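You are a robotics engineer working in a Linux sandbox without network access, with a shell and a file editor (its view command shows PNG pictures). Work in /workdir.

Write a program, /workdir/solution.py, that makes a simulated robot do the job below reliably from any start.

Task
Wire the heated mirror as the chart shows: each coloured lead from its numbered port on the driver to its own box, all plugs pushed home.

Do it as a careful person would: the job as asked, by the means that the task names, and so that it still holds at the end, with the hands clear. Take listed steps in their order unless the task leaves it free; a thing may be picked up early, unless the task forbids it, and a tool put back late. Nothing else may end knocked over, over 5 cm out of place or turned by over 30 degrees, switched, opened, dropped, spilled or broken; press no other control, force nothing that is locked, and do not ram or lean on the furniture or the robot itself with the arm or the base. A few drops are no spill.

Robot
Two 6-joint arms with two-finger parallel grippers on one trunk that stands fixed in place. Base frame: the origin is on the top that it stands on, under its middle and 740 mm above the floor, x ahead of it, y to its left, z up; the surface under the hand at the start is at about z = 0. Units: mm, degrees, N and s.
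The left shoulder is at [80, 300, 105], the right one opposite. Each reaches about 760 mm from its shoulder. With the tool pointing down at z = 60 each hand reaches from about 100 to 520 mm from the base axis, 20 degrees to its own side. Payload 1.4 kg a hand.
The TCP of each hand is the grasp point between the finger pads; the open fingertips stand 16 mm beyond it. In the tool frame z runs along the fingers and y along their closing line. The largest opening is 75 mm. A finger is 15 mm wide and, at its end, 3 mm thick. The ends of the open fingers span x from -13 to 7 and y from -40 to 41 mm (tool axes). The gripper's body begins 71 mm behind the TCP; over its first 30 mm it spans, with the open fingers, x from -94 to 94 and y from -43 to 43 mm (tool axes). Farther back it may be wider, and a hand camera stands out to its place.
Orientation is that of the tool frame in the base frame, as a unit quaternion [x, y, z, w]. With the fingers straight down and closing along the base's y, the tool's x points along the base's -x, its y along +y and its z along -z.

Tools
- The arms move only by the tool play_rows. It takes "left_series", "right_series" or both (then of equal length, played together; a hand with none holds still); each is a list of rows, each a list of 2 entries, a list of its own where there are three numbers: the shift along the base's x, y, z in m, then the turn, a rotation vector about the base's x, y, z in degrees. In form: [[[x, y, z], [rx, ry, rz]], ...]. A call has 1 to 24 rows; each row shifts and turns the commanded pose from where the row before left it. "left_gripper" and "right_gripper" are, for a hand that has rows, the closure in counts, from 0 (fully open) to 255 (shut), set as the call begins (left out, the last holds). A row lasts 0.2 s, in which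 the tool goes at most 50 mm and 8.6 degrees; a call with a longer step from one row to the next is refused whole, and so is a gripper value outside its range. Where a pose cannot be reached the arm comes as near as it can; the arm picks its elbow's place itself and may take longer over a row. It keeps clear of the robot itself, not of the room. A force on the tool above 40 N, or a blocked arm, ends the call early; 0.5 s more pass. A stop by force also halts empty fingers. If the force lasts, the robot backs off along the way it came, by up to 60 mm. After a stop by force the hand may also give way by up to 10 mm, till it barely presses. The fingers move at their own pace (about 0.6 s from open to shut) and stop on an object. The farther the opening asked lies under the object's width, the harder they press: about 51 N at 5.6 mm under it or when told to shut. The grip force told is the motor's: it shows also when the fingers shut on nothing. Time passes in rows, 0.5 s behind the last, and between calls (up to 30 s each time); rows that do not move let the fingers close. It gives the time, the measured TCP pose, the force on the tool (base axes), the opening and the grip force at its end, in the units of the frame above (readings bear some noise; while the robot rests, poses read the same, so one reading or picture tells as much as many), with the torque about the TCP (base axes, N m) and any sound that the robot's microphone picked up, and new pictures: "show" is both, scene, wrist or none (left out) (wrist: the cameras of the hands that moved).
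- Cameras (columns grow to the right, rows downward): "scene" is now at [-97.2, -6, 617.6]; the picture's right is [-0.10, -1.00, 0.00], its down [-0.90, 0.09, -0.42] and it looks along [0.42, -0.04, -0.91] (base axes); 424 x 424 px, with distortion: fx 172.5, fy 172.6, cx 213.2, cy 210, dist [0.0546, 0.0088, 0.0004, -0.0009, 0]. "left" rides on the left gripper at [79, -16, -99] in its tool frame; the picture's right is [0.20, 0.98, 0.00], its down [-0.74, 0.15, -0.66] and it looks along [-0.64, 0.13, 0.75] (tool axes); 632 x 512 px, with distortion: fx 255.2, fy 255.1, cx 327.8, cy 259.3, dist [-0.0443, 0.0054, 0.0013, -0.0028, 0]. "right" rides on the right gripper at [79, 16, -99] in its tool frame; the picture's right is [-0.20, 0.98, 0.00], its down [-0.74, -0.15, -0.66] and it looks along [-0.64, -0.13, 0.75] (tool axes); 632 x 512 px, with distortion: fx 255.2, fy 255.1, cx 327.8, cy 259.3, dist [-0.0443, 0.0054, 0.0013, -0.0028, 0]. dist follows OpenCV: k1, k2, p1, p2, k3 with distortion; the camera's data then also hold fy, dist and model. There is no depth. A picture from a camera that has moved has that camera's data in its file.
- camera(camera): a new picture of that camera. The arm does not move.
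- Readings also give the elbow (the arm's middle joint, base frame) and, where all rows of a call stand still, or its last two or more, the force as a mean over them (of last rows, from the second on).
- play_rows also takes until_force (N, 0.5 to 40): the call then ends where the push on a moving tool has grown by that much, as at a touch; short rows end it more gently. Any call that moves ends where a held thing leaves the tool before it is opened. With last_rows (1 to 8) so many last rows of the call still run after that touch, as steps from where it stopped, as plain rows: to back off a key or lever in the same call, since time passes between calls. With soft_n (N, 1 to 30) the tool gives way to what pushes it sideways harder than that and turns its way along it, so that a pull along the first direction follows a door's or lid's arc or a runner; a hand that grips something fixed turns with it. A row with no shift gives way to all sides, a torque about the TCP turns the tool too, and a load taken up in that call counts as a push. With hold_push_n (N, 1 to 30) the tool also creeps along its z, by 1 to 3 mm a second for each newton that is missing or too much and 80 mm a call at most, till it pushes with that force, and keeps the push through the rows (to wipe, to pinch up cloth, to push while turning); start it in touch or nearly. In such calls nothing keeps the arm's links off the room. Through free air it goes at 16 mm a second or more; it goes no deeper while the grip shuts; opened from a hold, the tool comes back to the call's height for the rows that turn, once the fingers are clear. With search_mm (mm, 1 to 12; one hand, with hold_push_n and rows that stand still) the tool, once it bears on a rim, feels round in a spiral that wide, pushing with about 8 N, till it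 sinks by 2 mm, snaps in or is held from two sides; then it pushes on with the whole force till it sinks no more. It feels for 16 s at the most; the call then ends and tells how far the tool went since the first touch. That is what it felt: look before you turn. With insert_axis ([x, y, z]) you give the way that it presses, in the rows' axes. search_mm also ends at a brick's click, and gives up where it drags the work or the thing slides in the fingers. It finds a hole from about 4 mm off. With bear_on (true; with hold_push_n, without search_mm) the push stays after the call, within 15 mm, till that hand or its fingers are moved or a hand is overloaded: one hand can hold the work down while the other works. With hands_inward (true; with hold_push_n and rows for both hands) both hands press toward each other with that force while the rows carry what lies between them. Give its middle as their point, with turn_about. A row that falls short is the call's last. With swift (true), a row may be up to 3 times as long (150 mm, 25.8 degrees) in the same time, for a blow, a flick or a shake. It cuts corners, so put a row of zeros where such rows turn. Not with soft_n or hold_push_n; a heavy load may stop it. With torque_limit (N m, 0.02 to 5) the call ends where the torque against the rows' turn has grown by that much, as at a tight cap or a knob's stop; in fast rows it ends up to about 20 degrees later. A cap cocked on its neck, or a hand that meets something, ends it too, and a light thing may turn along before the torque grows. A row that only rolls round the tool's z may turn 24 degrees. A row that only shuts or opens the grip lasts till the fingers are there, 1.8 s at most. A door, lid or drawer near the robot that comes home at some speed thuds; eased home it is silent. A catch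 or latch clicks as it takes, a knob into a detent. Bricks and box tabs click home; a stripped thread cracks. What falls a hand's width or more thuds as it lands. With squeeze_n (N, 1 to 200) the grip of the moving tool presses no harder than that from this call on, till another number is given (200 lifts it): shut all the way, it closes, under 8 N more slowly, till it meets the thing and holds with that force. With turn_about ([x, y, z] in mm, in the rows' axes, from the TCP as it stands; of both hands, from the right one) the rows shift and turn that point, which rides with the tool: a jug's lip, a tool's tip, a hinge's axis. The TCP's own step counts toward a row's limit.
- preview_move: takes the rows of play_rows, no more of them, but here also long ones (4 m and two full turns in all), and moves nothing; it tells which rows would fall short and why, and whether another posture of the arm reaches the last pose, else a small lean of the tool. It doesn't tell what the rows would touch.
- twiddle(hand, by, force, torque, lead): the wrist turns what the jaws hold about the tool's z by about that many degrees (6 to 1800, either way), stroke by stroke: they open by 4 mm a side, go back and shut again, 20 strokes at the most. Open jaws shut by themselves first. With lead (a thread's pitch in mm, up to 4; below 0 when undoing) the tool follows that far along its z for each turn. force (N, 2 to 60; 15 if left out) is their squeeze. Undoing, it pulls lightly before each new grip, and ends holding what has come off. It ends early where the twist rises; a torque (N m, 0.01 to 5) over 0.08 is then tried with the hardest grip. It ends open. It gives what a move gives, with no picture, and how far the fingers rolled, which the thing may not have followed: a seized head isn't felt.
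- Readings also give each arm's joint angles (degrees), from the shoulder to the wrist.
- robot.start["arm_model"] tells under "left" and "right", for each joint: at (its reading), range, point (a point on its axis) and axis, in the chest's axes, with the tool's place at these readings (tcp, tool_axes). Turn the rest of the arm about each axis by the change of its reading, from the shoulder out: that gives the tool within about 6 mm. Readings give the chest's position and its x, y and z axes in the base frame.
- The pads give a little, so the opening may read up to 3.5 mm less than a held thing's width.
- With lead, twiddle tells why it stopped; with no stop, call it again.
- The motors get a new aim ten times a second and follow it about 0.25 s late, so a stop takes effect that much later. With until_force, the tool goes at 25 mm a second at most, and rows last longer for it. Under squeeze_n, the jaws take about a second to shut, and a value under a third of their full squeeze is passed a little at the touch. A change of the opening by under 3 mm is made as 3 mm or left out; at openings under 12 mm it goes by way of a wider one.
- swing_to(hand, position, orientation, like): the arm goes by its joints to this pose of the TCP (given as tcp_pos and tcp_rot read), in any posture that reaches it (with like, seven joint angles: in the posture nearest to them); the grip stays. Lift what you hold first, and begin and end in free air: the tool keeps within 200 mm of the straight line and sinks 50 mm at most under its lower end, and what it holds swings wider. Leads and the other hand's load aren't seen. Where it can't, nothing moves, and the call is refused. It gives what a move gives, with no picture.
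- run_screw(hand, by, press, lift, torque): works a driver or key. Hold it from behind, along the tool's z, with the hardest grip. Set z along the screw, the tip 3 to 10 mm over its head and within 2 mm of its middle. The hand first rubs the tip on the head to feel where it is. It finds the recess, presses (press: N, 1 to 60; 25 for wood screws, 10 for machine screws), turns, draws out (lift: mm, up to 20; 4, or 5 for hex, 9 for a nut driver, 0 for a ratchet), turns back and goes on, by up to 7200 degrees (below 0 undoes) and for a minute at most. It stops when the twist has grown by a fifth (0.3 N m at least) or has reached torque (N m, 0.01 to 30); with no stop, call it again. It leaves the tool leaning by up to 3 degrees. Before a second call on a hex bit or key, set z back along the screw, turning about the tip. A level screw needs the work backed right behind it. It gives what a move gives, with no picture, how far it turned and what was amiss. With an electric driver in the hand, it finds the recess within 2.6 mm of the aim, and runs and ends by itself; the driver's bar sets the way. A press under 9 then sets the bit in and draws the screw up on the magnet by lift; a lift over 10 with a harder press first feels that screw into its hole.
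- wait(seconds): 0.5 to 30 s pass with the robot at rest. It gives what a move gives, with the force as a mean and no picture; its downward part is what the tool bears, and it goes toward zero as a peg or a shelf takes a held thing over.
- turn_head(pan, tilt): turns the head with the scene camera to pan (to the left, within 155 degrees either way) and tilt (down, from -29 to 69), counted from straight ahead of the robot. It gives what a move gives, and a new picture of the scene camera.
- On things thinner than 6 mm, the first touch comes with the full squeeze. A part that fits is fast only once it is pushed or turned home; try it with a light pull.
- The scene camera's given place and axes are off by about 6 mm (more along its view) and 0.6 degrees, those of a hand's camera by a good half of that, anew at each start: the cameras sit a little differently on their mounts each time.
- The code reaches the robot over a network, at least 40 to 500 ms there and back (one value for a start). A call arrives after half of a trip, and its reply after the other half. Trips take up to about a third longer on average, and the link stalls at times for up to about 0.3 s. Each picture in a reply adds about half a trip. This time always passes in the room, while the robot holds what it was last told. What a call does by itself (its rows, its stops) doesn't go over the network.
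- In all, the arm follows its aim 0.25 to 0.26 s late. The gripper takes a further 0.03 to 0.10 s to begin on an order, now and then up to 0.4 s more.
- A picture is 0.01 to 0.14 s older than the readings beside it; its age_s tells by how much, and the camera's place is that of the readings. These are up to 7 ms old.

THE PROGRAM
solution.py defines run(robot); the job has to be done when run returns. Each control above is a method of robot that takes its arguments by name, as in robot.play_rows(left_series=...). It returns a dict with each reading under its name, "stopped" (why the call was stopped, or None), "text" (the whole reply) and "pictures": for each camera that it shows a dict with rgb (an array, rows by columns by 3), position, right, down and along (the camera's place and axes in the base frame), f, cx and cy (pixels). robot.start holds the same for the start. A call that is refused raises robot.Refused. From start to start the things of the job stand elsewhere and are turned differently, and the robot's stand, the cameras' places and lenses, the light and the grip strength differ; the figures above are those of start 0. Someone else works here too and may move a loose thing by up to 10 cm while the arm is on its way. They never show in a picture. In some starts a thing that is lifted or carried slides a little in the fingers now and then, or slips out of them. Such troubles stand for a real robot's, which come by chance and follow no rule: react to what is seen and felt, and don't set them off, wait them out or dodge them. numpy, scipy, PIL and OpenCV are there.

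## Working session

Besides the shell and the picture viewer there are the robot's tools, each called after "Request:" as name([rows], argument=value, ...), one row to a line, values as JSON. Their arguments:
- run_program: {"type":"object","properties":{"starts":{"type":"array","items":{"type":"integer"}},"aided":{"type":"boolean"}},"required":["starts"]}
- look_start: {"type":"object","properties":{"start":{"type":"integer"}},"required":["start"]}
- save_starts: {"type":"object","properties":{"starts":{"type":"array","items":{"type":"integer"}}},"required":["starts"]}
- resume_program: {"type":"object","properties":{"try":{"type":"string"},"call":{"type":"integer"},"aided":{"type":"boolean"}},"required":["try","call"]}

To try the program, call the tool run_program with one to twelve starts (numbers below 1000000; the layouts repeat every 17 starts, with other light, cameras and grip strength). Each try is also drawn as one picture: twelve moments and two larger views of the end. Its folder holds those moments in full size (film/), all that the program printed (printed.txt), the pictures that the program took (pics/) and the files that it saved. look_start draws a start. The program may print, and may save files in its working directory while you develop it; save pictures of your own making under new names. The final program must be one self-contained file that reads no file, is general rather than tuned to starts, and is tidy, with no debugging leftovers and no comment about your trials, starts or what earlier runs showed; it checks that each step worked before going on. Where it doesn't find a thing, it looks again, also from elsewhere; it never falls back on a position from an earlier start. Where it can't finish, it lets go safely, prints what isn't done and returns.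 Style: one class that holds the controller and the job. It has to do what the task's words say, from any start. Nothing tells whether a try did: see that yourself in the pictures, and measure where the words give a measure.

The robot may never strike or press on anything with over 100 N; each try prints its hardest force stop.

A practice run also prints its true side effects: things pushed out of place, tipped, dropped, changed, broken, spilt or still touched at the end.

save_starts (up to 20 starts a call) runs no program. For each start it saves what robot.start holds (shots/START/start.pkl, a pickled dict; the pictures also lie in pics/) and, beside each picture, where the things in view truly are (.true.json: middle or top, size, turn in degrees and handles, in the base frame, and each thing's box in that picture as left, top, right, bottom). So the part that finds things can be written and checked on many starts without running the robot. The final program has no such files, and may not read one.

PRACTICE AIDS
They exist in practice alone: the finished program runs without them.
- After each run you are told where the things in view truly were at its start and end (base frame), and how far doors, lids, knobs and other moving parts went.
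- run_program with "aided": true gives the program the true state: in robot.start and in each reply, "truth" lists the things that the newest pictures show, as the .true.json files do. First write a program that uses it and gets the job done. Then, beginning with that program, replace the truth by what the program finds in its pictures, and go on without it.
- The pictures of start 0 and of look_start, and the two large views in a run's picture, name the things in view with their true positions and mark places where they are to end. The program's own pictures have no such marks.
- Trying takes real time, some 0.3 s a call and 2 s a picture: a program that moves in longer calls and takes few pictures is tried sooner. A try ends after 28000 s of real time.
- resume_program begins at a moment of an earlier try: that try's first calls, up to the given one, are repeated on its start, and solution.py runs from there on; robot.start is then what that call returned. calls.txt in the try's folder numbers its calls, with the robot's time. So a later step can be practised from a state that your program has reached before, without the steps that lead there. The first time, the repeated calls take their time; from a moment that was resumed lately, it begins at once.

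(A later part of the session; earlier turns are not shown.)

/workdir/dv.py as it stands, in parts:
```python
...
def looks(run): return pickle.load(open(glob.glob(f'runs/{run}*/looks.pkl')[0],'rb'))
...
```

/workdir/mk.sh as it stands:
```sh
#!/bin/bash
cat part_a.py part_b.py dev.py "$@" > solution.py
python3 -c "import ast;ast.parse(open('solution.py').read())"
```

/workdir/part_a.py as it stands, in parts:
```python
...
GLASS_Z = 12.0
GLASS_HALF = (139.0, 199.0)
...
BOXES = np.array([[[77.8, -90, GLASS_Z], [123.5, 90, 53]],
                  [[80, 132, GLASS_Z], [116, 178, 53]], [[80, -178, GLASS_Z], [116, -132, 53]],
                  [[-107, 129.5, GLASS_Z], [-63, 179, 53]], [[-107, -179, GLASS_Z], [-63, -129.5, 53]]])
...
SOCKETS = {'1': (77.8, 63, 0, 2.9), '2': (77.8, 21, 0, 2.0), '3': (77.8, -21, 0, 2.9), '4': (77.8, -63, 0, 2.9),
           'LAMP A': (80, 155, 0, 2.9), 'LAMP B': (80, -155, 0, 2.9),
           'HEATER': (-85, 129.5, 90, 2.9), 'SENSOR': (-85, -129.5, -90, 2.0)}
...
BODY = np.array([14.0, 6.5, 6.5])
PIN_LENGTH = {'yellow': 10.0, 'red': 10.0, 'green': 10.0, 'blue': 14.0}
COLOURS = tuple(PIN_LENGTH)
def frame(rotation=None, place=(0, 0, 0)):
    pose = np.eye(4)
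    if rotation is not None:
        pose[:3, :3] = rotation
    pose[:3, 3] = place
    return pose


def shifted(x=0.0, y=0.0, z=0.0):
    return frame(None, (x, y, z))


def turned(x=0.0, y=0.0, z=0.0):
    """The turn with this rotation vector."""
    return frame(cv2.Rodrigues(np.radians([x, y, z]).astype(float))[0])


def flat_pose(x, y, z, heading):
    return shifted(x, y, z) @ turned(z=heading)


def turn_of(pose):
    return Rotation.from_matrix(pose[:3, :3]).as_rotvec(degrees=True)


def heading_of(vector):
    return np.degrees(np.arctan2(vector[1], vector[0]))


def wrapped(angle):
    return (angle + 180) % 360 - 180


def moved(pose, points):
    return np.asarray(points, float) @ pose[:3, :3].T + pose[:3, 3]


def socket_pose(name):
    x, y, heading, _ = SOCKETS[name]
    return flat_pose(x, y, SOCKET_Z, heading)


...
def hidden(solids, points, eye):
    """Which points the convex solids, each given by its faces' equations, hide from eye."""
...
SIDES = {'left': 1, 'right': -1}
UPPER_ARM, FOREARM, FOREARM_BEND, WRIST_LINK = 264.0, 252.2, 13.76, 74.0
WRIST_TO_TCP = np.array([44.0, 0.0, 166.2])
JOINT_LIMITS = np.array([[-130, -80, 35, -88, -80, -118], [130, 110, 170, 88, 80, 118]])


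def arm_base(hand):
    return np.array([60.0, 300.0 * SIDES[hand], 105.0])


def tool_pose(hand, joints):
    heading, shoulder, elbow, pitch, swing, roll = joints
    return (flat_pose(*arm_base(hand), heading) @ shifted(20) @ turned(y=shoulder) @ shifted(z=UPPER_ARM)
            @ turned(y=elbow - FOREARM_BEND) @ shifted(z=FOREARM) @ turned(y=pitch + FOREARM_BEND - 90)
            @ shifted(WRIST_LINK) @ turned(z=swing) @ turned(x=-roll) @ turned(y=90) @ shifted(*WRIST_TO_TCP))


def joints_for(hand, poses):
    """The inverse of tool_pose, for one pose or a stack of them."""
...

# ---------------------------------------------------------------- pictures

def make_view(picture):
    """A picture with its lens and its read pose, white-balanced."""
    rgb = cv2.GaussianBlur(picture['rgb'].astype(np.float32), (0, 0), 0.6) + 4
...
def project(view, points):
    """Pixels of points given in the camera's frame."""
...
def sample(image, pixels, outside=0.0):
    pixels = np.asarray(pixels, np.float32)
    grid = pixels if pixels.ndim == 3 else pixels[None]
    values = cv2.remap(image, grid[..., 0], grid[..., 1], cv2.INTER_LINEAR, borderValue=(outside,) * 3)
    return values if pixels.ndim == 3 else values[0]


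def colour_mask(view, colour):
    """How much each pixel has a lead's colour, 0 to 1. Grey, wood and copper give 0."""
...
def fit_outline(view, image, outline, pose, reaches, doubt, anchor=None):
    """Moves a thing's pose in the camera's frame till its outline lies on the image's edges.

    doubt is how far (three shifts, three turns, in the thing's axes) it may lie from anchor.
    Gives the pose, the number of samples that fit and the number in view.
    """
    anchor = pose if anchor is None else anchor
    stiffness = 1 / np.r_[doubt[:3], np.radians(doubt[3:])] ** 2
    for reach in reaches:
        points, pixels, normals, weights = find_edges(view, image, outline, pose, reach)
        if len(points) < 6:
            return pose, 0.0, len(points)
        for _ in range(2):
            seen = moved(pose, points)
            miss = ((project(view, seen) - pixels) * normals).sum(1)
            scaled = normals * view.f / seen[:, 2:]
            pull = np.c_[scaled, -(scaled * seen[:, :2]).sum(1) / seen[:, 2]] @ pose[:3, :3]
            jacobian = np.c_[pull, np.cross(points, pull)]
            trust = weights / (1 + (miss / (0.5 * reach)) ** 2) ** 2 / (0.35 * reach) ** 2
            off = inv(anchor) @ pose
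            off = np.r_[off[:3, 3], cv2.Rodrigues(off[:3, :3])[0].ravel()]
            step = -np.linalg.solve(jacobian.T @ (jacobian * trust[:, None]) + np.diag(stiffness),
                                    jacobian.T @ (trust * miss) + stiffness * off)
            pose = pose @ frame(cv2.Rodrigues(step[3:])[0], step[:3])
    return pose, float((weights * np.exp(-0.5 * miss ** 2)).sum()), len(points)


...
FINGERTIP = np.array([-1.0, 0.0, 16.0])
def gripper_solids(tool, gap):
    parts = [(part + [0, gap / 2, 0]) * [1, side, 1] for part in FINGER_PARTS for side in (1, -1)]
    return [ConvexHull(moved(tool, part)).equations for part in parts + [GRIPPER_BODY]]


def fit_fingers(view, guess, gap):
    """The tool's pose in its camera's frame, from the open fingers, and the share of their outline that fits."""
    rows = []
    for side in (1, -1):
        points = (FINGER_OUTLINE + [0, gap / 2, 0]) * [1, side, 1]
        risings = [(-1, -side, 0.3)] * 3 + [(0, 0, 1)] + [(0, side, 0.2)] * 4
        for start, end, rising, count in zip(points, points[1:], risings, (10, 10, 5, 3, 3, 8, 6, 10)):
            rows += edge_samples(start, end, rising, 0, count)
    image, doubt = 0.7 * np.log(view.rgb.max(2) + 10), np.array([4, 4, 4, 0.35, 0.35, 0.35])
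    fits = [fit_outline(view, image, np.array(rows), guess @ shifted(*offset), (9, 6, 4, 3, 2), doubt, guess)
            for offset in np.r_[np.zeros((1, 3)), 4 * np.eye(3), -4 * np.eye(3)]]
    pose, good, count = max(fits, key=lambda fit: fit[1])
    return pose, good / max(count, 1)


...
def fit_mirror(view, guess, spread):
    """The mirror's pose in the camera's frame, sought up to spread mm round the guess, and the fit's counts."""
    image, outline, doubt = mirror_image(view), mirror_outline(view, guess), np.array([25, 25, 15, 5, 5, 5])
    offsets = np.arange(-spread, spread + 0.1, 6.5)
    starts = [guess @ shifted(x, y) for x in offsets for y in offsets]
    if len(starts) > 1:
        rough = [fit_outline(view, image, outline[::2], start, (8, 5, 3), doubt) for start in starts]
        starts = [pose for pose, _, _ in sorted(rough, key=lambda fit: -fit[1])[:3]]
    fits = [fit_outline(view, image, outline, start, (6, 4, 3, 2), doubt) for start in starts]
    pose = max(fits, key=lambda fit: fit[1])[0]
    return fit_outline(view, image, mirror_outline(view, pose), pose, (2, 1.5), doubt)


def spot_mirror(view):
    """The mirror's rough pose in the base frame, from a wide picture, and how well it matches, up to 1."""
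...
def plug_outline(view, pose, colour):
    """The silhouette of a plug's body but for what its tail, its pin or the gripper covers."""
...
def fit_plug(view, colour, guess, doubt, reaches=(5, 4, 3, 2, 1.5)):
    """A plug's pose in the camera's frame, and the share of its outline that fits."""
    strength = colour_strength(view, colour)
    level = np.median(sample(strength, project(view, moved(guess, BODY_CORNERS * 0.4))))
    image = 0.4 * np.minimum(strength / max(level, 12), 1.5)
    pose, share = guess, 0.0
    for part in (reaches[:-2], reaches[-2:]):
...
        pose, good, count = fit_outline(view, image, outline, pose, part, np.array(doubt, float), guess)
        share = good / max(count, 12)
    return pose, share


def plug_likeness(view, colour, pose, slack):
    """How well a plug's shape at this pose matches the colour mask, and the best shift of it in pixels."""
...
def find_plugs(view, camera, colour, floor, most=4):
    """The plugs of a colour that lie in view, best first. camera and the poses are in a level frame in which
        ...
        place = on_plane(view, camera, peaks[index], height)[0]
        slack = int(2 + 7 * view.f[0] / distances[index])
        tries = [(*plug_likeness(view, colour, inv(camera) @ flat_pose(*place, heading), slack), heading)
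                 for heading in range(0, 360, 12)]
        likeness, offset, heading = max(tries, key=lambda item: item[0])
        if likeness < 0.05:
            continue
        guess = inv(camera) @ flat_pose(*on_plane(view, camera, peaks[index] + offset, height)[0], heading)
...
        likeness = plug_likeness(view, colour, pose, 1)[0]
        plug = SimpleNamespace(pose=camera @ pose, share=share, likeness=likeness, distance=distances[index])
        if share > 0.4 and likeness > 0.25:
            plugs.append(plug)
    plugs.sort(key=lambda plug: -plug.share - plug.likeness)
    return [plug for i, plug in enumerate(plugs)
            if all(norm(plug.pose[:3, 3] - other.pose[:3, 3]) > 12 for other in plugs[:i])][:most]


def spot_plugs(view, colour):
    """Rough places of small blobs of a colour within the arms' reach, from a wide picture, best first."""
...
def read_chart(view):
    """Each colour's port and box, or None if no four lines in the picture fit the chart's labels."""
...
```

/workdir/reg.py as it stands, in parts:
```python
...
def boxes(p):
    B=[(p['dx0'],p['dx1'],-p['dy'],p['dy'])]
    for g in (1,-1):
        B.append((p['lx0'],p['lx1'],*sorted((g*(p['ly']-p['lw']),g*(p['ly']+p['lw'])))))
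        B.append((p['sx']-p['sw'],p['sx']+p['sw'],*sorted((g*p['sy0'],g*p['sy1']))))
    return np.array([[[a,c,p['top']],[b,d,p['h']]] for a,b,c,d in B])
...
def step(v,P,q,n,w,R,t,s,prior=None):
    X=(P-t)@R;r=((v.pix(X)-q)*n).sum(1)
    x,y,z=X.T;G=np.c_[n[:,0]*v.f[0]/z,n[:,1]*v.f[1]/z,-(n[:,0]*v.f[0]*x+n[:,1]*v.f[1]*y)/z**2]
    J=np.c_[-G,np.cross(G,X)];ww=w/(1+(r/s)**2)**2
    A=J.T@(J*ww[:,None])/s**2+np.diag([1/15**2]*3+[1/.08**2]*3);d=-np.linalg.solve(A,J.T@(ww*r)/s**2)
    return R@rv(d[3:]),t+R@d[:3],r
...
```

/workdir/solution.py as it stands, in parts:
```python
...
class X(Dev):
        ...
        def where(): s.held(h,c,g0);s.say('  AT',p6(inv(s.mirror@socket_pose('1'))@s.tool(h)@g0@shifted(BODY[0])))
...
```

```bash
cd /workdir && for s in 0 13; do grep -E "PUSH|AT|axis|STOP" runs/009_start$s/trace.txt | cut -c1-190; tail -1 runs/009_start$s/trace.txt; done
```

```text
 41    78   AT [-26.8   1.5  23.1  -0.1   0.7  -0.5]
 43    81   AT [-20.7  -1.2  -0.9  -0.1   0.2  -0.3]
 45    83   AT [-13.9  -0.6  -1.1  -0.1  -0.1   0.1]
 47    85   AT [-12.5   0.2   0.   -0.1  -0.2   0.2]
 49    86   AT [-9.9  0.1  0.4  0.2  0.  -0.2]
 51    88   AT [-8.7  0.1  0.5  0.4  0.2 -0.3]
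 51    88 J.axis [0.198, -0.052, -0.263, -0.215, 0.09, 0.0]
 52    91 PUSH 3 cmd [ 0.4 -0.1 -0.6 -2.6  1.1  0. ] q [ 0.3  0.  -0.1 -0.3 -0.3 -0.1] [-5.69, 3.54, -0.29] [-0.03, -0.08, 0.01] None []
 53    91   AT [-7.3  0.1  0.5  0.2  0.3 -0.3]
 54    93 PUSH 6 cmd [ 0.9 -0.2 -1.1 -5.3  2.2  0. ] q [ 0.7  0.1 -0.1 -0.7 -0.8 -0.3] [-2.33, -1.95, 1.33] [0.09, 0.12, -0.03] None []
 55    93   AT [-5.9  0.1  0.5 -0.4  0.4 -0.3]
 56    96 PUSH 9 cmd [ 1.3 -0.3 -1.7 -7.9  3.3  0. ] q [ 0.7  0.2 -0.3 -0.7 -0.6 -0.2] [-9.25, 3.53, -0.74] [0.02, -0.02, 0.0] None []
 57    96   AT [-5.3  0.   0.5 -0.3  0.3 -0.2]
 58    98 PUSH 12 cmd [  1.7  -0.4  -2.3 -10.6   4.4   0. ] q [ 0.7  0.4 -0.6 -0.8 -0.4 -0.1] [-10.98, 4.01, -1.84] [0.04, 0.13, 0.0] None []
 59    98   AT [-3.8 -0.   0.5 -0.4  0.1 -0.1]
 60   101 PUSH 15 cmd [  2.1  -0.6  -2.8 -13.2   5.6   0. ] q [ 1.   0.3 -0.3 -1.9 -0.2 -0.2] [-11.71, 3.39, -2.01] [-0.08, 0.1, 0.01] None ['heard: snap']
 61   101   AT [-0.5 -0.   0.4 -0.6 -0.5  0. ]
 62   103 PUSH 18 cmd [  2.6  -0.7  -3.4 -15.9   6.7   0. ] q [ 1.   0.3 -0.3 -2.1 -0.3 -0.2] [-12.71, 3.43, -2.48] [-0.08, 0.16, -0.02] None []
 63   103   AT [-0.5 -0.   0.4 -0.6 -0.5  0. ]
 64   106 PUSH 21 cmd [  3.   -0.8  -4.  -18.5   7.8   0. ] q [ 1.5  0.6 -0.2 -4.6 -0.  -0.4] [-11.61, 2.82, -4.75] [0.18, 0.48, -0.13] None []
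 65   106   AT [-0.8 -0.2  0.2 -1.5 -2.4  1.6]
 66   108 PUSH 24 cmd [  3.4  -0.9  -4.5 -21.2   8.9   0. ] q [ 1.7  1.4 -0.8 -6.5  1.  -0.7] [-14.26, 5.14, -7.66] [-0.01, 0.28, -0.18] None []
 67   108   AT [-1.  -0.2  0.4 -1.7 -4.3  3.1]
 68   112 PUSH 12 cmd [  1.7  -0.4  -2.3 -10.6   4.4   0. ] q [ 1.6  1.3 -0.5 -6.4  0.8 -0.7] [-1.04, -0.69, -3.66] [0.05, 0.34, -0.18] None []
 69   112   AT [-1.  -0.2  0.4 -1.7 -4.4  3.2]
 70   116 PUSH 0 cmd [0. 0. 0. 0. 0. 0.] q [ 1.2  1.  -0.  -6.2  0.4 -0.8] [5.0, -1.21, -3.93] [-0.05, 0.1, -0.12] None []
 71   116   AT [-1.1 -0.2  0.5 -1.8 -4.7  3.3]
 73   118   AT [-20.1   5.8  -3.5   0.5  -1.    2.8]
 75   120 [([230.0, 321.0, 15.0], -123.0, 90), ([383.0, 16.0, 33.0], 78.0, 92)] [([307.0, -29.0, 27.0], -104.0, 0)]
 41    78   AT [-27.9  -1.3  22.9  -0.2   0.7  -0.2]
 43    81   AT [-20.    0.3   1.2   0.2  -0.2   0. ]
 45    83   AT [-14.3   0.1  -2.1   0.2   0.1   0.1]
 47    85   AT [-10.3   0.2   0.5   0.2  -0.1   0.1]
 49    86   AT [-10.2   0.2   0.6   0.2  -0.1   0.1]
 51    88   AT [-9.3  0.2  0.6  0.   0.2 -0.4]
 51    88 J.axis [0.168, -0.049, -0.274, -0.214, 0.094, 0.0]
 52    91 PUSH 3 cmd [ 0.4 -0.1 -0.6 -2.6  1.2  0. ] q [ 0.2  0.1 -0.2 -0.  -0.2  0. ] [-5.03, 1.73, 0.95] [0.02, -0.06, -0.01] None []
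 53    91   AT [-8.5  0.2  0.6 -0.2  0.3 -0.3]
 54    93 PUSH 6 cmd [ 0.7 -0.2 -1.2 -5.3  2.3  0. ] q [ 0.6  0.2 -0.4 -0.1 -0.6 -0.1] [-3.33, -2.19, 2.43] [0.12, 0.04, 0.0] None []
 55    93   AT [-7.7  0.2  0.7 -0.5  0.5 -0.3]
 56    96 PUSH 9 cmd [ 1.1 -0.3 -1.8 -7.9  3.5  0. ] q [ 0.6  0.2 -0.4 -0.3 -0.6 -0.2] [-9.26, 2.01, -0.29] [-0.03, 0.01, 0.0] None []
 57    96   AT [-7.2  0.2  0.7 -0.6  0.5 -0.3]
 58    98 PUSH 12 cmd [  1.4  -0.4  -2.4 -10.5   4.6   0. ] q [ 0.7  0.3 -0.4 -0.7 -0.8 -0.2] [-8.84, -0.73, -0.45] [0.07, 0.04, 0.0] None []
 59    98   AT [-6.4  0.2  0.7 -0.6  0.4 -0.3]
 60   101 PUSH 15 cmd [  1.8  -0.5  -2.9 -13.1   5.8   0. ] q [ 0.7  0.3 -0.5 -0.8 -0.6 -0.1] [-12.62, 1.14, -1.86] [0.0, 0.22, -0.02] None []
 61   101   AT [-6.1  0.1  0.7 -0.7  0.3 -0.2]
 62   103 PUSH 18 cmd [  2.2  -0.6  -3.5 -15.8   6.9   0. ] q [ 0.7  0.4 -0.6 -0.9 -0.5  0.1] [-16.53, 3.09, -2.51] [-0.11, 0.04, -0.02] None []
 63   103   AT [-5.4  0.1  0.6 -0.7  0.3 -0.1]
 64   106 PUSH 21 cmd [  2.5  -0.7  -4.1 -18.4   8.1   0. ] q [ 1.3  1.2 -0.6 -4.7  0.4 -0.2] [-12.12, 0.35, -5.5] [-0.11, 0.68, -0.12] None []
 65   106   AT [-4.1 -0.4  0.4 -1.3 -3.   2.8]
 66   108 PUSH 24 cmd [  2.9  -0.8  -4.7 -21.    9.2   0. ] q [ 1.9  1.7 -0.6 -8.2  1.4 -0.3] [-8.28, -1.18, -9.21] [0.06, 0.47, -0.14] None []
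 67   108   AT [-3.5 -0.5  1.8 -1.9 -5.8  4.9]
 68   112 PUSH 12 cmd [  1.4  -0.4  -2.4 -10.5   4.6   0. ] q [ 1.7  1.6 -0.4 -8.   1.6 -0.4] [1.05, -1.13, -6.79] [-0.08, 0.34, -0.15] None []
 69   112   AT [-3.5 -0.5  1.8 -1.6 -6.   4.9]
 70   116 PUSH 0 cmd [0. 0. 0. 0. 0. 0.] q [ 1.1  1.4 -0.  -7.5  1.8 -0.6] [10.25, -2.37, -5.26] [-0.04, 0.3, -0.29] None []
 71   116   AT [-3.6 -0.5  1.9 -1.4 -6.4  4.8]
 73   118   AT [-29.2   5.5  -2.5   0.4  -1.2   3.9]
 75   119 [([208.0, 454.0, 15.0], -145.0, 90), ([372.0, 126.0, 33.0], 87.0, 92)] [([305.0, 71.0, 27.0], -96.0, 0)]
```

```bash
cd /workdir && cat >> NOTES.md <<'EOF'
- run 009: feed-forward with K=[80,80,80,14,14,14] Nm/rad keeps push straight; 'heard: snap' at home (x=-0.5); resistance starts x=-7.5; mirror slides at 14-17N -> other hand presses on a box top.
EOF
python3 - <<'EOF'
s=open('part_a.py').read()
s=s.replace("""WRIST_TO_TCP = np.array([44.0, 0.0, 166.2])
""","""WRIST_TO_TCP = np.array([44.0, 0.0, 166.2])
JOINT_STIFFNESS = np.array([80.0, 80, 80, 14, 14, 14])  # N m per radian
""")
s=s.replace('''

# ---------------------------------------------------------------- pictures
''','''

def loaded(hand, joints, point, force):
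    """The joints' aims at which the soft arm stays as it is and puts a pure force on a point of the tool."""
    places = np.array([moved(tool_pose(hand, joints + step), point) for step in np.r_[np.zeros((1, 6)), np.eye(6) / 10]])
    torques = (places[1:] - places[0]) / np.radians(0.1) @ force / 1000
    return joints + np.degrees(torques / JOINT_STIFFNESS)


def room_in(joints):
    """How many degrees each joint keeps from its limits."""
    return np.minimum(joints - JOINT_LIMITS[0], JOINT_LIMITS[1] - joints)


def arm_balls(hand, joints):
    """Centres and radii of balls that enclose the hand and the forearm."""
    balls = np.array([(0, 0, 0, 20), (-10, 0, -45, 40), (-30, 0, -95, 60), (70, 0, -100, 40), (-44, 0, -170, 50),
                      (-44, 0, -240, 45)], float)
    balls[:, :3] = moved(tool_pose(hand, joints), balls[:, :3])
    elbow = moved(flat_pose(*arm_base(hand), joints[0]) @ shifted(20) @ turned(y=joints[1]), (0, 0, UPPER_ARM))
    return np.r_[balls, np.linspace(balls[-1], [*elbow, 55], 4)[1:]]


# ---------------------------------------------------------------- pictures
''')
# fit_outline returns a namespace
s=s.replace('''    Gives the pose, the number of samples that fit and the number in view.
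''','''    Gives the pose, its covariance, the number of samples that fit and their share of those in view.
''')
s=s.replace("            return pose, 0.0, len(points)\n","            return SimpleNamespace(pose=pose, covariance=np.diag(1 / stiffness), good=0.0, share=0.0)\n")
s=s.replace("    return pose, float((weights * np.exp(-0.5 * miss ** 2)).sum()), len(points)\n","""    fitting = weights * np.exp(-0.5 * miss ** 2)
    return SimpleNamespace(pose=pose, covariance=inv(jacobian.T @ (jacobian * fitting[:, None]) + np.diag(stiffness)),
                           good=fitting.sum(), share=fitting.sum() / max(len(points), 12))
""")
s=s.replace('''    """The tool's pose in its camera's frame, from the open fingers, and the share of their outline that fits."""''','''    """Fits the tool's pose in its camera's frame to the open fingers."""''')
s=s.replace('''    pose, good, count = max(fits, key=lambda fit: fit[1])
    return pose, good / max(count, 1)
''','''    return max(fits, key=lambda fit: fit.good)
''')
s=s.replace('''    """The mirror's pose in the camera's frame, sought up to spread mm round the guess, and the fit's counts."""''','''    """Fits the mirror's pose in the camera's frame, sought up to spread mm round the guess."""''')
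s=s.replace('''    if len(starts) > 1:
        rough = [fit_outline(view, image, outline[::2], start, (8, 5, 3), doubt) for start in starts]
        starts = [pose for pose, _, _ in sorted(rough, key=lambda fit: -fit[1])[:3]]
    fits = [fit_outline(view, image, outline, start, (6, 4, 3, 2), doubt) for start in starts]
    pose = max(fits, key=lambda fit: fit[1])[0]
''','''    rough = [fit_outline(view, image, outline[::2], start, (8, 5, 3), doubt) for start in starts]
    starts = [guess] + [fit.pose for fit in sorted(rough, key=lambda fit: -fit.good)[:3]]
    fits = [fit_outline(view, image, outline, start, (6, 4, 3, 2), doubt) for start in starts]
    pose = max(fits, key=lambda fit: fit.good).pose
''')
s=s.replace('''    """A plug's pose in the camera's frame, and the share of its outline that fits."""''','''    """Fits a plug's pose in the camera's frame."""''')
s=s.replace('''    pose, share = guess, 0.0
    for part in (reaches[:-2], reaches[-2:]):
        outline = plug_outline(view, pose, colour)
        pose, good, count = fit_outline(view, image, outline, pose, part, np.array(doubt, float), guess)
        share = good / max(count, 12)
    return pose, share
''','''    doubt = np.array(doubt, float)
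    rough = fit_outline(view, image, plug_outline(view, guess, colour), guess, reaches[:-2], doubt).pose
    return fit_outline(view, image, plug_outline(view, rough, colour), rough, reaches[-2:], doubt, guess)
''')
s=s.replace('''        pose, share = fit_plug(view, colour, guess, (8, 8, ground_doubt, ground_doubt, 1.5 * ground_doubt, 15))
        likeness = plug_likeness(view, colour, pose, 1)[0]
        plug = SimpleNamespace(pose=camera @ pose, share=share, likeness=likeness, distance=distances[index])
        if share > 0.4 and likeness > 0.25:
            plugs.append(plug)
''','''        fit = fit_plug(view, colour, guess, (8, 8, ground_doubt, ground_doubt, 1.5 * ground_doubt, 15))
        likeness = plug_likeness(view, colour, fit.pose, 1)[0]
        if fit.share > 0.5 and likeness > 0.4:
            plugs.append(SimpleNamespace(pose=camera @ fit.pose, share=fit.share, likeness=likeness))
''')
s=s.replace("PIN_LENGTH = {'yellow': 10.0, 'red': 10.0, 'green': 10.0, 'blue': 14.0}","PIN_LENGTH = {'yellow': 9.5, 'red': 9.5, 'green': 9.5, 'blue': 13.5}")
open('part_a.py','w').write(s)
EOF
cat > part_b.py <<'EOF'


# ---------------------------------------------------------------- planning

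def grip_on(forward, tilt):
    """The tool in the frame of a plug that it holds, with the pin pointing away from the camera or toward it."""
    return (shifted(-4.5, 0, 2.2 - BODY[2]) @ turned(z=0 if forward else 180) @ turned(y=180 - tilt)
            @ shifted(*-FINGERTIP))


GRIPS = [SimpleNamespace(hand=hand, pose=grip_on(forward, tilt), cost=cost) for hand in SIDES
         for forward, tilt, cost in ((True, 20, 0.0), (False, 0, 0.0), (False, -20, 0.15), (False, 15, 0.1))]
# The corners of the slightly opened gripper, in the tool's frame.
GRIPPER_CORNERS = np.array([(x, side * y, z) for side in (1, -1) for back, front, y, z in (
    (-5, 3, 16, 16), (-17, 7, 19, 0), (-29, 8, 21, -13), (-40, 8, 28, -30), (-94, 94, 43, -71)) for x in (back, front)])
# Poses on the glass in which a plug may be laid, and the cells of the map of what lies there.
SPOTS = np.array([flat_pose(x, y, GLASS_Z + BODY[2], heading) for x in range(-110, 41, 15)
                  for y in range(-150, 151, 15) for heading in range(0, 360, 12)])
CELL = 3.0
CELLS = np.stack(np.meshgrid(np.arange(-180, 180, CELL), np.arange(-240, 240, CELL), [GLASS_Z + 2], indexing='ij'), -1)[:, :, 0]
BOX_TOPS = [(98, 155), (98, -155), (-85, 155), (-85, -155), (100, 65), (100, 0), (100, -65)]


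def seat_of(name):
    """The pose of a plug that is home in this socket, in the mirror's frame."""
    return socket_pose(name) @ shifted(-BODY[0] - 0.3)


def levelled(pose):
    return flat_pose(*pose[:3, 3], heading_of(pose[:, 0]))


def points_of(poses, points):
    """Points given in each of a stack of poses."""
    return np.einsum('...ij,kj->...ki', poses[..., :3, :3], np.array(points, float)) + poses[..., None, :3, 3]


def box_distance(points):
    outside = np.maximum(np.maximum(BOXES[:, 0] - points[..., None, :], points[..., None, :] - BOXES[:, 1]), 0)
    return norm(outside, axis=-1).min((-2, -1))


def cell_distance(taken, points):
    """How near each set of points comes to the taken cells of the map."""
    distance = CELL * cv2.distanceTransform((~taken).astype(np.uint8), cv2.DIST_L2, 5)
    index = np.clip(np.round((points - CELLS[0, 0])[..., :2] / CELL).astype(int), 0, np.array(taken.shape) - 1)
    return distance[index[..., 0], index[..., 1]].min(-1)


def shortfall(value, wanted):
    return np.maximum(wanted - value, 0)


# ---------------------------------------------------------------- the job

OPEN, SHUT = 160, 255
TRAVEL_Z = 115.0
CORD_SPAN = 320.0
BRACE_FORCE, PUSH_LIMIT = 24.0, 32.0
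REST = [[0, 0, 0], [0, 0, 0]]
OTHER = {'left': 'right', 'right': 'left'}


class Setback(Exception):
    """A step that did not work out."""


class MirrorWirer:
    def __init__(self, robot):
        self.robot = robot
        self.state = robot.start
        # Learnt as the job goes: how far each arm's six joints are off their readings; the mirror's x, y, heading.
        self.estimate = np.zeros(15)
        self.covariance = np.diag([2.0] * 12 + [15, 15, 3]) ** 2
        self.residual = {hand: np.eye(4) for hand in SIDES}
        self.tool_in_camera = {}
        self.aims = {}
        self.held = None
        self.wiring = {}
        self.loose = {}
        self.seated = {}
        self.cords = {colour: np.zeros(CELLS.shape[:2], bool) for colour in COLOURS}

    # ---- readings and beliefs

    def call(self, name, **arguments):
        reply = getattr(self.robot, name)(**arguments)
        if 'time' in reply:
            self.state = reply
        return reply

    @property
    def mirror(self):
        return flat_pose(*self.estimate[12:14], 0, self.estimate[14])

    def offsets(self, hand, estimate=None):
        return (self.estimate if estimate is None else estimate)[slice(0, 6) if hand == 'left' else slice(6, 12)]

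    def read_pose(self, hand):
        return frame(Rotation.from_quat(self.state[hand + '_tcp_rot']).as_matrix(), self.state[hand + '_tcp_pos'])

    def read_joints(self, hand):
        return joints_for(hand, self.read_pose(hand))

    def gap(self, hand):
        return self.state[hand + '_finger_gap']

    def tool(self, hand):
        """Where the tool is believed to be."""
        return tool_pose(hand, self.read_joints(hand) + self.offsets(hand)) @ self.residual[hand]

    def joints(self, hand, poses):
        """The joint readings at which the tool is believed to be at these poses."""
        return joints_for(hand, poses @ inv(self.residual[hand])) - self.offsets(hand)

    def on_glass(self, point):
        return (np.abs(moved(inv(self.mirror), point)[:2]) < GLASS_HALF).all()

    def floor(self, point):
        return (GLASS_Z, 0.15) if self.on_glass(point) else (7.0, 2.0)

    # ---- moving

    def play(self, hand, path, closure=None, rest=0):
        """Plays the steps between these poses. Gives the reason if it was stopped."""
        rows = [[((b[:3, 3] - a[:3, 3]) / 1000).tolist(), turn_of(b @ inv(a)).tolist()] for a, b in zip(path, path[1:])]
        rows += [REST] * rest
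        options = {} if closure is None else {hand + '_gripper': closure}
        for first in range(0, len(rows), 24):
            if self.call('play_rows', **{hand + '_series': rows[first:first + 24]}, **options)['stopped']:
                self.aims.pop(hand, None)
                raise Setback(f'the {hand} hand was stopped: {self.state["stopped"]}')

    def go(self, hand, *goals, pace=30.0, closure=None):
        """Takes the tool through these poses: straight where they lie near each other, else by the joints."""
        path = [self.read_pose(hand)]
        for goal in goals:
            start, end = joints_for(hand, path[-1]), self.joints(hand, goal)
            origin, target = path[-1][:3, 3], tool_pose(hand, end)[:3, 3]
            trial = [tool_pose(hand, joints) for joints in np.linspace(start, end, 9)]
            count = 1 + int(8 * max(max(norm(b[:3, 3] - a[:3, 3]) / pace, norm(turn_of(b @ inv(a))) / 7)
                                    for a, b in zip(trial, trial[1:])))
            straight = slice(0 if norm((target - origin)[:2]) < 80 else 2, 3)
            for part in np.arange(1, count + 1) / count:
                path.append(tool_pose(hand, start + part * (end - start)))
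                path[-1][straight, 3] = (origin + part * (target - origin))[straight]
        self.play(hand, path, closure)

    def eased(self, hand, pose, height=0.0):
        """The pose, at this height at least and leaning outward just as far as the arm needs to reach it."""
        heading = heading_of(pose[:3, 3] - arm_base(hand))
        leans = [turned(z=heading) @ turned(y=-angle) @ turned(z=-heading) for angle in range(0, 61, 3)]
        poses = np.array([frame((lean @ pose)[:3, :3], (*pose[:2, 3], max(pose[2, 3], height))) for lean in leans])
        return poses[np.argmax(np.minimum(room_in(self.joints(hand, poses))[:, :5].min(1), 3))]

    def cross(self, hand, goal, height=TRAVEL_Z, **options):
        """Up, across and down again."""
        self.go(hand, self.eased(hand, self.tool(hand), height), self.eased(hand, goal, height), self.eased(hand, goal),
                **options)

    def travel(self, hand, goal, **options):
        self.park(OTHER[hand])
        self.cross(hand, goal, **options)

    def park(self, hand):
        goal = flat_pose(*arm_base(hand)[:2], 150, 75 * SIDES[hand]) @ shifted(250) @ turned(y=170)
        if norm(self.tool(hand)[:3, 3] - goal[:3, 3]) > 40:
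            self.cross(hand, goal, 130.0, pace=40.0)

    def work_fingers(self, hand, closure):
        self.play(hand, [], closure, rest=3)

    def aim(self, hand, joints, pace=2.0):
        """Moves the joints' aims of an arm that bears on something."""
        start = self.aims.get(hand, self.read_joints(hand))
        self.aims[hand] = joints
        steps = np.linspace(start, joints, 2 + int(np.abs(joints - start).max() / pace))
        self.play(hand, [tool_pose(hand, step) for step in steps], rest=1)

    def relax(self, hand):
        if hand in self.aims:
            self.aim(hand, self.read_joints(hand), pace=3.0)
            del self.aims[hand]

    # ---- looking

    def picture(self, camera):
        return make_view(self.call('camera', camera=camera)['pictures'][camera])

    def look(self, hand, spread=13.0):
        """A picture from the hand, with the camera's pose. It corrects the beliefs where it shows the mirror."""
        view = self.picture(hand)
        view.blinds = gripper_solids(self.tool_in_camera[hand], self.gap(hand))
        guess = self.tool_in_camera[hand] @ inv(self.tool(hand)) @ self.mirror
        view.fit = fit_mirror(view, guess, spread)
        view.registered = view.fit.good > 50 and view.fit.share > 0.55
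        if view.registered:
            self.learn(hand, view.fit)
        view.camera = self.tool(hand) @ inv(self.tool_in_camera[hand])
        if view.registered:
            self.map_cords(view)
        return view

    def look_at_mirror(self, hand):
        for spread in (13.0, 104.0):
            view = self.look(hand, spread)
            if view.registered:
                return view
        raise Setback('the mirror is not where it was')

    def learn(self, hand, fit):
        """A Kalman step with the tool's pose as seen against the mirror."""
        seen, joints = inv(fit.pose) @ self.tool_in_camera[hand], self.read_joints(hand)

        def miss(estimate):
            mirror = flat_pose(*estimate[12:14], 0, estimate[14])
            expected = inv(mirror) @ tool_pose(hand, joints + self.offsets(hand, estimate))
            return np.r_[seen[:3, 3] - expected[:3, 3], turn_of(seen @ inv(expected))]

        error = miss(self.estimate)
        slopes = np.array([error - miss(self.estimate + step / 10) for step in np.eye(15)]).T * 10
        lever = np.block([[np.eye(3), np.cross(np.eye(3), seen[:3, 3]).T], [np.zeros((3, 3)), np.degrees(np.eye(3))]])
        sight_noise = 2 * lever @ fit.covariance @ lever.T
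        noise = sight_noise + np.diag([1.5, 1.5, 1.5, 0.4, 0.4, 0.4]) ** 2
        if error @ inv(slopes @ self.covariance @ slopes.T + noise) @ error > 30:
            self.covariance[12:, 12:] += np.diag([30, 30, 8]) ** 2
        weight = inv(slopes @ self.covariance @ slopes.T + noise)
        gain = self.covariance @ slopes.T @ weight
        self.estimate = self.estimate + gain @ error
        self.covariance += np.diag([0.02] * 12 + [0.2, 0.2, 0.05]) ** 2 - gain @ slopes @ self.covariance
        flaw = sight_noise @ weight @ error
        seen = frame((turned(*-flaw[3:]) @ seen)[:3, :3], seen[:3, 3] - flaw[:3])
        self.residual[hand] = inv(tool_pose(hand, joints + self.offsets(hand))) @ self.mirror @ seen

    def map_cords(self, view):
        """Notes which cells of the glass in view have a lead on them."""
        cells, pose = CELLS.reshape(-1, 3), inv(view.camera) @ self.mirror
        points, eye = moved(pose, cells), inv(pose)[:3, 3]
        pixels = project(view, points)
        seen = ((pixels > 2) & (pixels < np.array(view.rgb.shape[1::-1]) - 3)).all(1) & (points[:, 2] > 30)
        seen &= (norm(points, axis=1) < 2 * eye[2]) & ~hidden(view.blinds, points, np.zeros(3))
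        for colour in COLOURS:
            if not (self.held and self.held.colour == colour):
                self.cords[colour].reshape(-1)[seen] = sample(colour_mask(view, colour), pixels)[seen] > 0.4

    def overlook(self, point, hand=None, height=140.0, spread=13.0, **options):
        """Looks down on a point of the table with the nearer hand."""
        hand = hand or ('left' if point[1] > 0 else 'right')
        way = np.asarray(point[:2]) - arm_base(hand)[:2]
        above = flat_pose(*arm_base(hand)[:2], height, heading_of(way)) @ shifted(np.clip(norm(way), 170, 440))
        self.travel(hand, above @ turned(y=180), **options)
        return self.look(hand, spread)

    def scene_views(self):
        """Pictures from the head, turned another way each time, with the arms out of the way."""
        for hand in SIDES:
            self.park(hand)
        for pan, tilt in ((0, 58), (20, 50), (-20, 50), (35, 62), (-35, 62), (0, 40)):
            yield make_view(self.call('turn_head', pan=pan, tilt=tilt)['pictures']['scene'])

    def find_mirror(self):
        """Spots the mirror from the head, then measures it, and where each camera sits, from the hands."""
        for scene in self.scene_views():
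            place, score = spot_mirror(scene)
            if score < 0.3:
                continue
            self.estimate[12:] = place
            self.covariance[12:, 12:] += np.diag([15, 15, 3]) ** 2
            if all(self.calibrate(hand) for hand in SIDES):
                return
        raise Setback('the mirror was not found')

    def calibrate(self, hand):
        for x, y in ((-20, 50), (-50, 90), (10, 20)):
            point = moved(self.mirror, (x, SIDES[hand] * y, 130))
            self.travel(hand, flat_pose(*point, heading_of(point - arm_base(hand))) @ turned(y=180), closure=0)
            if hand not in self.tool_in_camera:
                view = self.picture(hand)
                fit = fit_fingers(view, inv(view.pose) @ self.read_pose(hand), self.gap(hand))
                if fit.share < 0.75:
                    continue
                self.tool_in_camera[hand] = fit.pose
            if self.look(hand, 39.0).registered:
                return True
        return False

    def find_wiring(self):
        for scene in self.scene_views():
            self.wiring = read_chart(scene) or {}
            if self.wiring:
                return scene
        raise Setback('the chart could not be read')

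    def loose_in(self, view, colour):
        """The poses of the plugs of a colour that lie in a picture, but for those in sockets."""
        eye = view.camera[:3, 3]
        seats = [(self.mirror @ seat_of(name))[:3, 3] - eye for name in self.seated if self.seated[name] == colour]
        poses = [plug.pose for plug in find_plugs(view, view.camera, colour, self.floor)]
        return [pose for pose in poses
                if all(norm(np.cross(seat, pose[:3, 3] - eye)) > 14 * norm(pose[:3, 3] - eye) for seat in seats)]

    def survey(self, colour, count, hints):
        """Finds this many loose plugs of a colour: at the hints, else where the head sees them, else all over."""
        def places():
            yield from hints
            yield from spot_plugs(next(self.scene_views()), colour)[:4]
            for y, x in product((70, -70, 230, -230, 390, -390, 530, -530), (-90, 50)):
                yield moved(self.mirror, (x, y, 0))

        found = []
        for place in places():
            if any(norm(pose[:2, 3] - place[:2]) < 25 for pose in found):
                continue
            for pose in self.loose_in(self.overlook(place, closure=OPEN), colour):
                if all(norm(pose[:2, 3] - other[:2, 3]) > 18 for other in found):
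                    found.append(pose)
            if len(found) >= count:
                return sorted(found[:count], key=lambda pose: norm(pose[:2, 3] - self.mirror[:2, 3]))
        raise Setback(f'the {colour} plugs were not found')

    def follow(self, hand, colour, expected, within):
        """Looks for a lying plug near where it is expected."""
        view = self.look_at_mirror(hand) if self.on_glass(expected[:3, 3]) else self.look(hand)
        near = [pose for pose in self.loose_in(view, colour) if norm(pose[:2, 3] - expected[:2, 3]) < within]
        if not near:
            raise Setback(f'the {colour} plug is not where it was')
        return min(near, key=lambda pose: norm(pose[:2, 3] - expected[:2, 3]))

    # ---- planning

    def grip_cost(self, grip, plugs, play):
        """What it costs to have the grip on plugs lying like this, if they may yet turn by play degrees."""
        tools = plugs @ grip.pose
        room = room_in(self.joints(grip.hand, tools))
        clear = box_distance(points_of(inv(self.mirror) @ tools, GRIPPER_CORNERS))
        cost = 0.03 * shortfall(room[..., 5], 8 + play) + 0.03 * shortfall(room[..., :5].min(-1), 8)
        return np.where((room.min(-1) > 2) & (clear > 0), cost + grip.cost + 0.1 * shortfall(clear, 6), np.inf)

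    def braces(self, hand):
        """The ways in which a hand can press the mirror down by one of its boxes."""
        ways = []
        for top, roll, lean in product(BOX_TOPS, (0, -70, 70), (0, 15, 30)):
            point = moved(self.mirror, (*top, BOXES[0, 1, 2]))
            pose = (flat_pose(*point, heading_of(point - arm_base(hand))) @ turned(y=-lean) @ turned(z=roll)
                    @ turned(y=180) @ shifted(*-FINGERTIP))
            joints = self.joints(hand, pose)
            if room_in(joints).min() > 5:
                aims = loaded(hand, joints, FINGERTIP, np.array([0, 0, -BRACE_FORCE]))
                if room_in(aims).min() > 1:
                    ways.append(SimpleNamespace(pose=inv(self.mirror) @ pose, cost=0.005 * lean + 0.001 * abs(roll),
                                                balls=np.r_[arm_balls(hand, joints), arm_balls(hand, aims)]))
        return ways

    def endings(self, name):
        """For each grip, the best way to push a plug into this socket while the other hand braces the mirror."""
        braces = {hand: self.braces(hand) for hand in SIDES}
        best = [SimpleNamespace(cost=np.inf) for _ in GRIPS]
        for (index, grip), lean in product(enumerate(GRIPS), (0, 10, -10, 20, -20)):
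            seat = self.mirror @ seat_of(name) @ turned(x=lean)
            stances = [self.joints(grip.hand, seat @ shifted(x) @ grip.pose) for x in (0, -35)]
            if room_in(np.array(stances)).min() < 4:
                continue
            stances.append(loaded(grip.hand, stances[0], moved(inv(grip.pose), (20, 0, 0)), PUSH_LIMIT * seat[:3, 0]))
            room = room_in(np.array(stances)).min()
            balls = np.concatenate([arm_balls(grip.hand, joints) for joints in stances])
            for brace in braces[OTHER[grip.hand]] if room > 0 else ():
                clear = (norm(balls[:, None, :3] - brace.balls[:, :3], axis=2) - balls[:, 3:] - brace.balls[:, 3]).min()
                off_line = abs((inv(seat_of(name)) @ brace.pose)[1, 3])
                cost = (0.025 * abs(lean) + 0.03 * shortfall(room, 12) + brace.cost + 0.02 * shortfall(clear, 60)
                        + 0.001 * off_line)
                if clear > 15 and cost < best[index].cost:
                    best[index] = SimpleNamespace(cost=cost, lean=lean, brace=brace.pose)
        return best

    def spot_costs(self, colour, partner):
        """How ill each spot suits a plug of this lead: too near boxes, cords, its sockets or its partner."""
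        body = points_of(SPOTS, [(x, 0, 0) for x in (-30, -15, 0, 12, 24)])
        others = np.any([self.cords[other] for other in COLOURS if other != colour], axis=0)
        lanes = np.concatenate([moved(seat_of(name), [(x, 0, -14) for x in range(-60, 15, 15)])
                                for name in set(self.wiring[colour]) | set(self.seated)])
        kept = np.r_[lanes, moved(inv(self.mirror) @ partner, [(x, 0, 0) for x in (-45, -30, -15, 0, 20)])]
        apart = norm(body[:, :, None] - kept, axis=3).min((1, 2))
        clear = np.minimum(box_distance(body), GLASS_HALF[0] + 8 + body[..., 0].min(1))
        cost = (0.08 * shortfall(cell_distance(others, body), 24) + 0.04 * shortfall(apart, 55)
                + 0.03 * shortfall(cell_distance(self.cords[colour], body), 16) + 0.03 * shortfall(clear, 40))
        return np.where((clear > 18) & (apart > 22), cost, np.inf)

    def plan(self, colour, plug, name, partner):
        """For each grip, the best next move of a lying plug: into its socket, or to a spot for another grip."""
        spots, spot_costs = self.mirror @ SPOTS, self.spot_costs(colour, partner)
        endings = self.endings(name)
        laying = np.array([self.grip_cost(grip, spots, 0) for grip in GRIPS]) + spot_costs
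        taking = np.array([self.grip_cost(grip, spots, 20) for grip in GRIPS]) + 1
        to_go = np.array([ending.cost for ending in endings])
        for _ in range(3):
            onward = (taking + to_go[:, None]).min(0)
            to_go = np.minimum(to_go, (laying + onward).min(1) + 0.4)
        tails = points_of(spots, [(-30, 0, 0)])[:, 0]
        trail = moved(plug, (-160, 0, 0)) - tails
        bend = np.abs(wrapped(np.degrees(np.arctan2(-trail[:, 1], -trail[:, 0]) - np.arctan2(*spots[:, 1::-1, 0].T))))
        stretch = norm(tails - moved(partner, (-30, 0, 0)), axis=1)
        laying += onward + 0.02 * shortfall(45, bend) + 0.04 * shortfall(CORD_SPAN, stretch)
        laying[:, (norm(spots[:, :2, 3] - plug[:2, 3], axis=1) < 30) & (spots[:, :3, 0] @ plug[:3, 0] > 0.9)] = np.inf
        within_cord = norm(moved(self.mirror @ seat_of(name), (-60, 0, 0)) - moved(partner, (-30, 0, 0))) < CORD_SPAN
        moves = []
        for grip, ending, costs in zip(GRIPS, endings, laying):
            ends = within_cord and ending.cost <= costs.min()
            cost = self.grip_cost(grip, levelled(plug), 0) + (ending.cost if ends else costs.min())
            moves.append(SimpleNamespace(grip=grip, cost=cost, ending=ending if ends else None, spot=SPOTS[costs.argmin()]))
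        return moves

    # ---- handling plugs

    def take(self, colour, plug, grip):
        """Picks up a lying plug that the hand hovers over."""
        hand = grip.hand
        self.go(hand, self.eased(hand, shifted(z=20) @ levelled(plug) @ grip.pose))
        plug = self.follow(hand, colour, plug, 12)
        for _ in range(3):
            self.go(hand, levelled(plug) @ grip.pose, pace=8.0)
            plug = self.follow(hand, colour, plug, 12)
            off = (inv(levelled(plug)) @ self.tool(hand) - grip.pose)[:3, 3]
            if (np.abs(off) < (2.0, 3.0, 2.0)).all():
                break
        self.work_fingers(hand, SHUT)
        lay = inv(self.tool(hand)) @ plug
        self.held = SimpleNamespace(hand=hand, colour=colour, pose=None, seen=None)
        if not 10.5 < self.gap(hand) < 13.8:
            raise Setback(f'the fingers did not close on the {colour} plug alone')
        view = self.look(hand)
        centred = shifted(lay[0, 3], 0, lay[2, 3]) @ turned(y=np.degrees(np.arctan2(-lay[2, 0], lay[0, 0]))) @ turned(x=180)
        self.held.pose = centred
        self.held.seen = self.fit_held(view, centred).pose

    def fit_held(self, view, guess):
        camera = self.tool_in_camera[self.held.hand]
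        fit = fit_plug(view, self.held.colour, camera @ guess, (3, 1, 3, 1, 5, 2))
        fit.pose = inv(camera) @ fit.pose
        return fit

    def watch(self):
        """Looks at the mirror and the held plug. Gives the plug's pose in the mirror's frame."""
        held = self.held
        if self.gap(held.hand) < 10.5:
            raise Setback(f'the {held.colour} plug slipped out')
        view = self.look_at_mirror(held.hand)
        fit = self.fit_held(view, held.seen)
        slip = inv(held.seen) @ fit.pose
        if fit.share > 0.6 and (norm(slip[:3, 3]) > 1.5 or abs(turn_of(slip)[1]) > 4):
            held.pose, held.seen = held.pose @ shifted(slip[0, 3], 0, slip[2, 3]) @ turned(y=turn_of(slip)[1]), fit.pose
        return inv(self.mirror) @ self.tool(held.hand) @ held.pose

    def holding(self, pose):
        """The tool's pose that puts the held plug at this pose in the mirror's frame."""
        return self.mirror @ pose @ inv(self.held.pose)

    def release(self):
        hand, self.held = self.held.hand, None
        self.relax(hand)
        self.work_fingers(hand, OPEN)
        self.go(hand, self.eased(hand, self.tool(hand) @ shifted(z=-55)), pace=20.0)

    def lay(self, spot):
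        """Lays the held plug on the glass, coming in along its pin so that the cord trails. Gives where it lies."""
        hand, colour = self.held.hand, self.held.colour
        self.travel(hand, self.holding(spot @ shifted(-20, 0, 50)), pace=22.0)
        self.watch()
        self.go(hand, self.holding(spot @ shifted(-12, 0, 10)), pace=15.0)
        self.watch()
        self.go(hand, self.holding(spot @ shifted(z=0.3)), pace=5.0)
        self.release()
        return self.follow(hand, colour, self.mirror @ spot, 40)

    def brace(self, hand, pose):
        self.cross(hand, self.mirror @ shifted(z=15) @ pose, 130.0, closure=SHUT)
        self.go(hand, self.mirror @ pose, pace=5.0)
        self.aim(hand, loaded(hand, self.read_joints(hand), FINGERTIP, np.array([0, 0, -BRACE_FORCE])))

    def unbrace(self, hand):
        self.relax(hand)
        self.park(hand)

    def line_up(self, seat, offset):
        """Brings the pin's tip up to the hole along its axis. The joints stick and slip, so it looks at each step."""
        hand, pin = self.held.hand, PIN_LENGTH[self.held.colour]
        away = 13.0
        for _ in range(12):
            self.go(hand, self.holding(seat @ shifted(-pin - away, *offset)), pace=4.0)
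            tip = moved(inv(seat) @ self.watch(), (BODY[0] + pin, 0, 0)) - (BODY[0], *offset)
            miss = norm(tip[1:])
            if tip[0] > -3 and miss < 0.8:
                return
            away = max(1.5, 0.5 * -tip[0]) if miss < 2.5 or tip[0] < -6 else 6.0
        raise Setback('the pin could not be lined up')

    def push(self, seat):
        """Pushes along the pin, harder step by step, till the plug snaps home."""
        hand, joints = self.held.hand, self.read_joints(self.held.hand)
        start, point = self.read_pose(hand) @ self.held.pose, moved(self.held.pose, (20, 0, 0))
        snapped = False
        for force in (2, 4, *np.arange(8, PUSH_LIMIT + 1, 4)):
            self.aim(hand, loaded(hand, joints, point, force * start[:3, 0]), pace=1.0)
            snapped = 'snap' in self.state['text']
            if snapped or norm(turn_of(inv(start) @ self.read_pose(hand) @ self.held.pose)) > 6:
                break
        self.relax(hand)
        return (inv(seat) @ self.watch())[0, 3] > (-3.0 if snapped else -1.2)

    def insert(self, name, ending):
        hand, colour = self.held.hand, self.held.colour
        seat = seat_of(name) @ turned(x=ending.lean)
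        before = seat @ shifted(-PIN_LENGTH[colour] - 22)
        self.travel(hand, self.holding(shifted(z=40) @ before), pace=22.0)
        self.watch()
        self.go(hand, self.holding(before), pace=15.0)
        self.brace(OTHER[hand], ending.brace)
        self.watch()
        for offset in ((0, 0), (0, 0), (0, 1.5), (0, -1.5)):
            self.line_up(seat, offset)
            if self.push(seat):
                break
        else:
            raise Setback(f'the {colour} plug did not go into {name}')
        self.release()
        self.unbrace(OTHER[hand])
        if not self.is_home(self.look_at_mirror(hand), colour, name, ending.lean):
            raise Setback(f'the {colour} plug did not stay in {name}')
        self.seated[name] = colour

    def is_home(self, view, colour, name, lean=0):
        seat = inv(view.camera) @ self.mirror @ seat_of(name) @ turned(x=lean)
        fit = fit_plug(view, colour, seat, (4, 0.4, 0.4, 10, 2, 2))
        return fit.share > 0.5 and (inv(seat) @ fit.pose)[0, 3] > -2.2

    # ---- the job itself

    def advance(self, colour, names):
        """Moves one plug of a lead a step on: first both onto the mirror, then each into its socket."""
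        plugs = self.loose[colour]
        index = next((i for i, plug in enumerate(plugs) if not self.on_glass(plug[:3, 3])), 0)
        partner = plugs[1 - index] if len(plugs) > 1 else self.mirror @ seat_of(*set(self.wiring[colour]) - set(names))
        moves = self.plan(colour, plugs[index], names[index], partner)
        choice = np.argmin([move.cost for move in moves])
        grip = GRIPS[choice]
        if np.isinf(moves[choice].cost):
            raise Setback(f'no hand can take the {colour} plug where it lies')
        self.travel(grip.hand, shifted(z=60) @ levelled(plugs[index]) @ grip.pose, closure=OPEN)
        plugs[index] = self.follow(grip.hand, colour, plugs[index], 30)
        moves = self.plan(colour, plugs[index], names[index], partner)
        move = moves[choice]
        if not move.cost < min(other.cost for other in moves) + 0.4:
            return
        self.take(colour, plugs[index], grip)
        if move.ending:
            self.insert(names[index], move.ending)
            del plugs[index]
        else:
            plugs[index] = self.lay(move.spot)

    def recover(self):
        """Takes the load off both hands and lays down what is held."""
        for hand in SIDES:
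            self.relax(hand)
        if self.held:
            self.release()

    def wire(self, colour, hints):
        setbacks = 0
        for _ in range(24):
            names = [name for name in self.wiring[colour] if name not in self.seated]
            if not names or setbacks > 5:
                return
            try:
                if colour not in self.loose:
                    self.loose[colour] = self.survey(colour, len(names), hints)
                self.advance(colour, names)
            except Setback as setback:
                print(f'Setback: {setback}')
                setbacks += 1
                hints = [plug[:2, 3] for plug in self.loose.pop(colour, [])]
                self.recover()

    def run(self):
        scene = self.find_wiring()
        self.find_mirror()
        hints = {colour: spot_plugs(scene, colour)[:1] for colour in COLOURS}
        for colour in sorted(COLOURS, key=lambda c: norm(hints[c][0] - self.mirror[:2, 3]) if hints[c] else 1000):
            self.wire(colour, hints[colour])
        for hand in SIDES:
            self.park(hand)
        print('Home:', self.seated)
EOF
cat > dev.py <<'EOF'


import pickle, time as _time, traceback
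np.set_printoptions(precision=1, suppress=True, linewidth=200)
def p6(T): return np.r_[T[:3,3],Rotation.from_matrix(T[:3,:3]).as_euler('xyz',degrees=True)]
class Dev(MirrorWirer):
    def __init__(s,robot):
        super().__init__(robot); s.n=0; s.looks=[]; s.truth=robot.start.get('truth',[]); s.t0=_time.time()
    def say(s,*a):
        with open('trace.txt','a') as f: print('%3d %4.0f'%(s.n,s.state['time']),*a,file=f)
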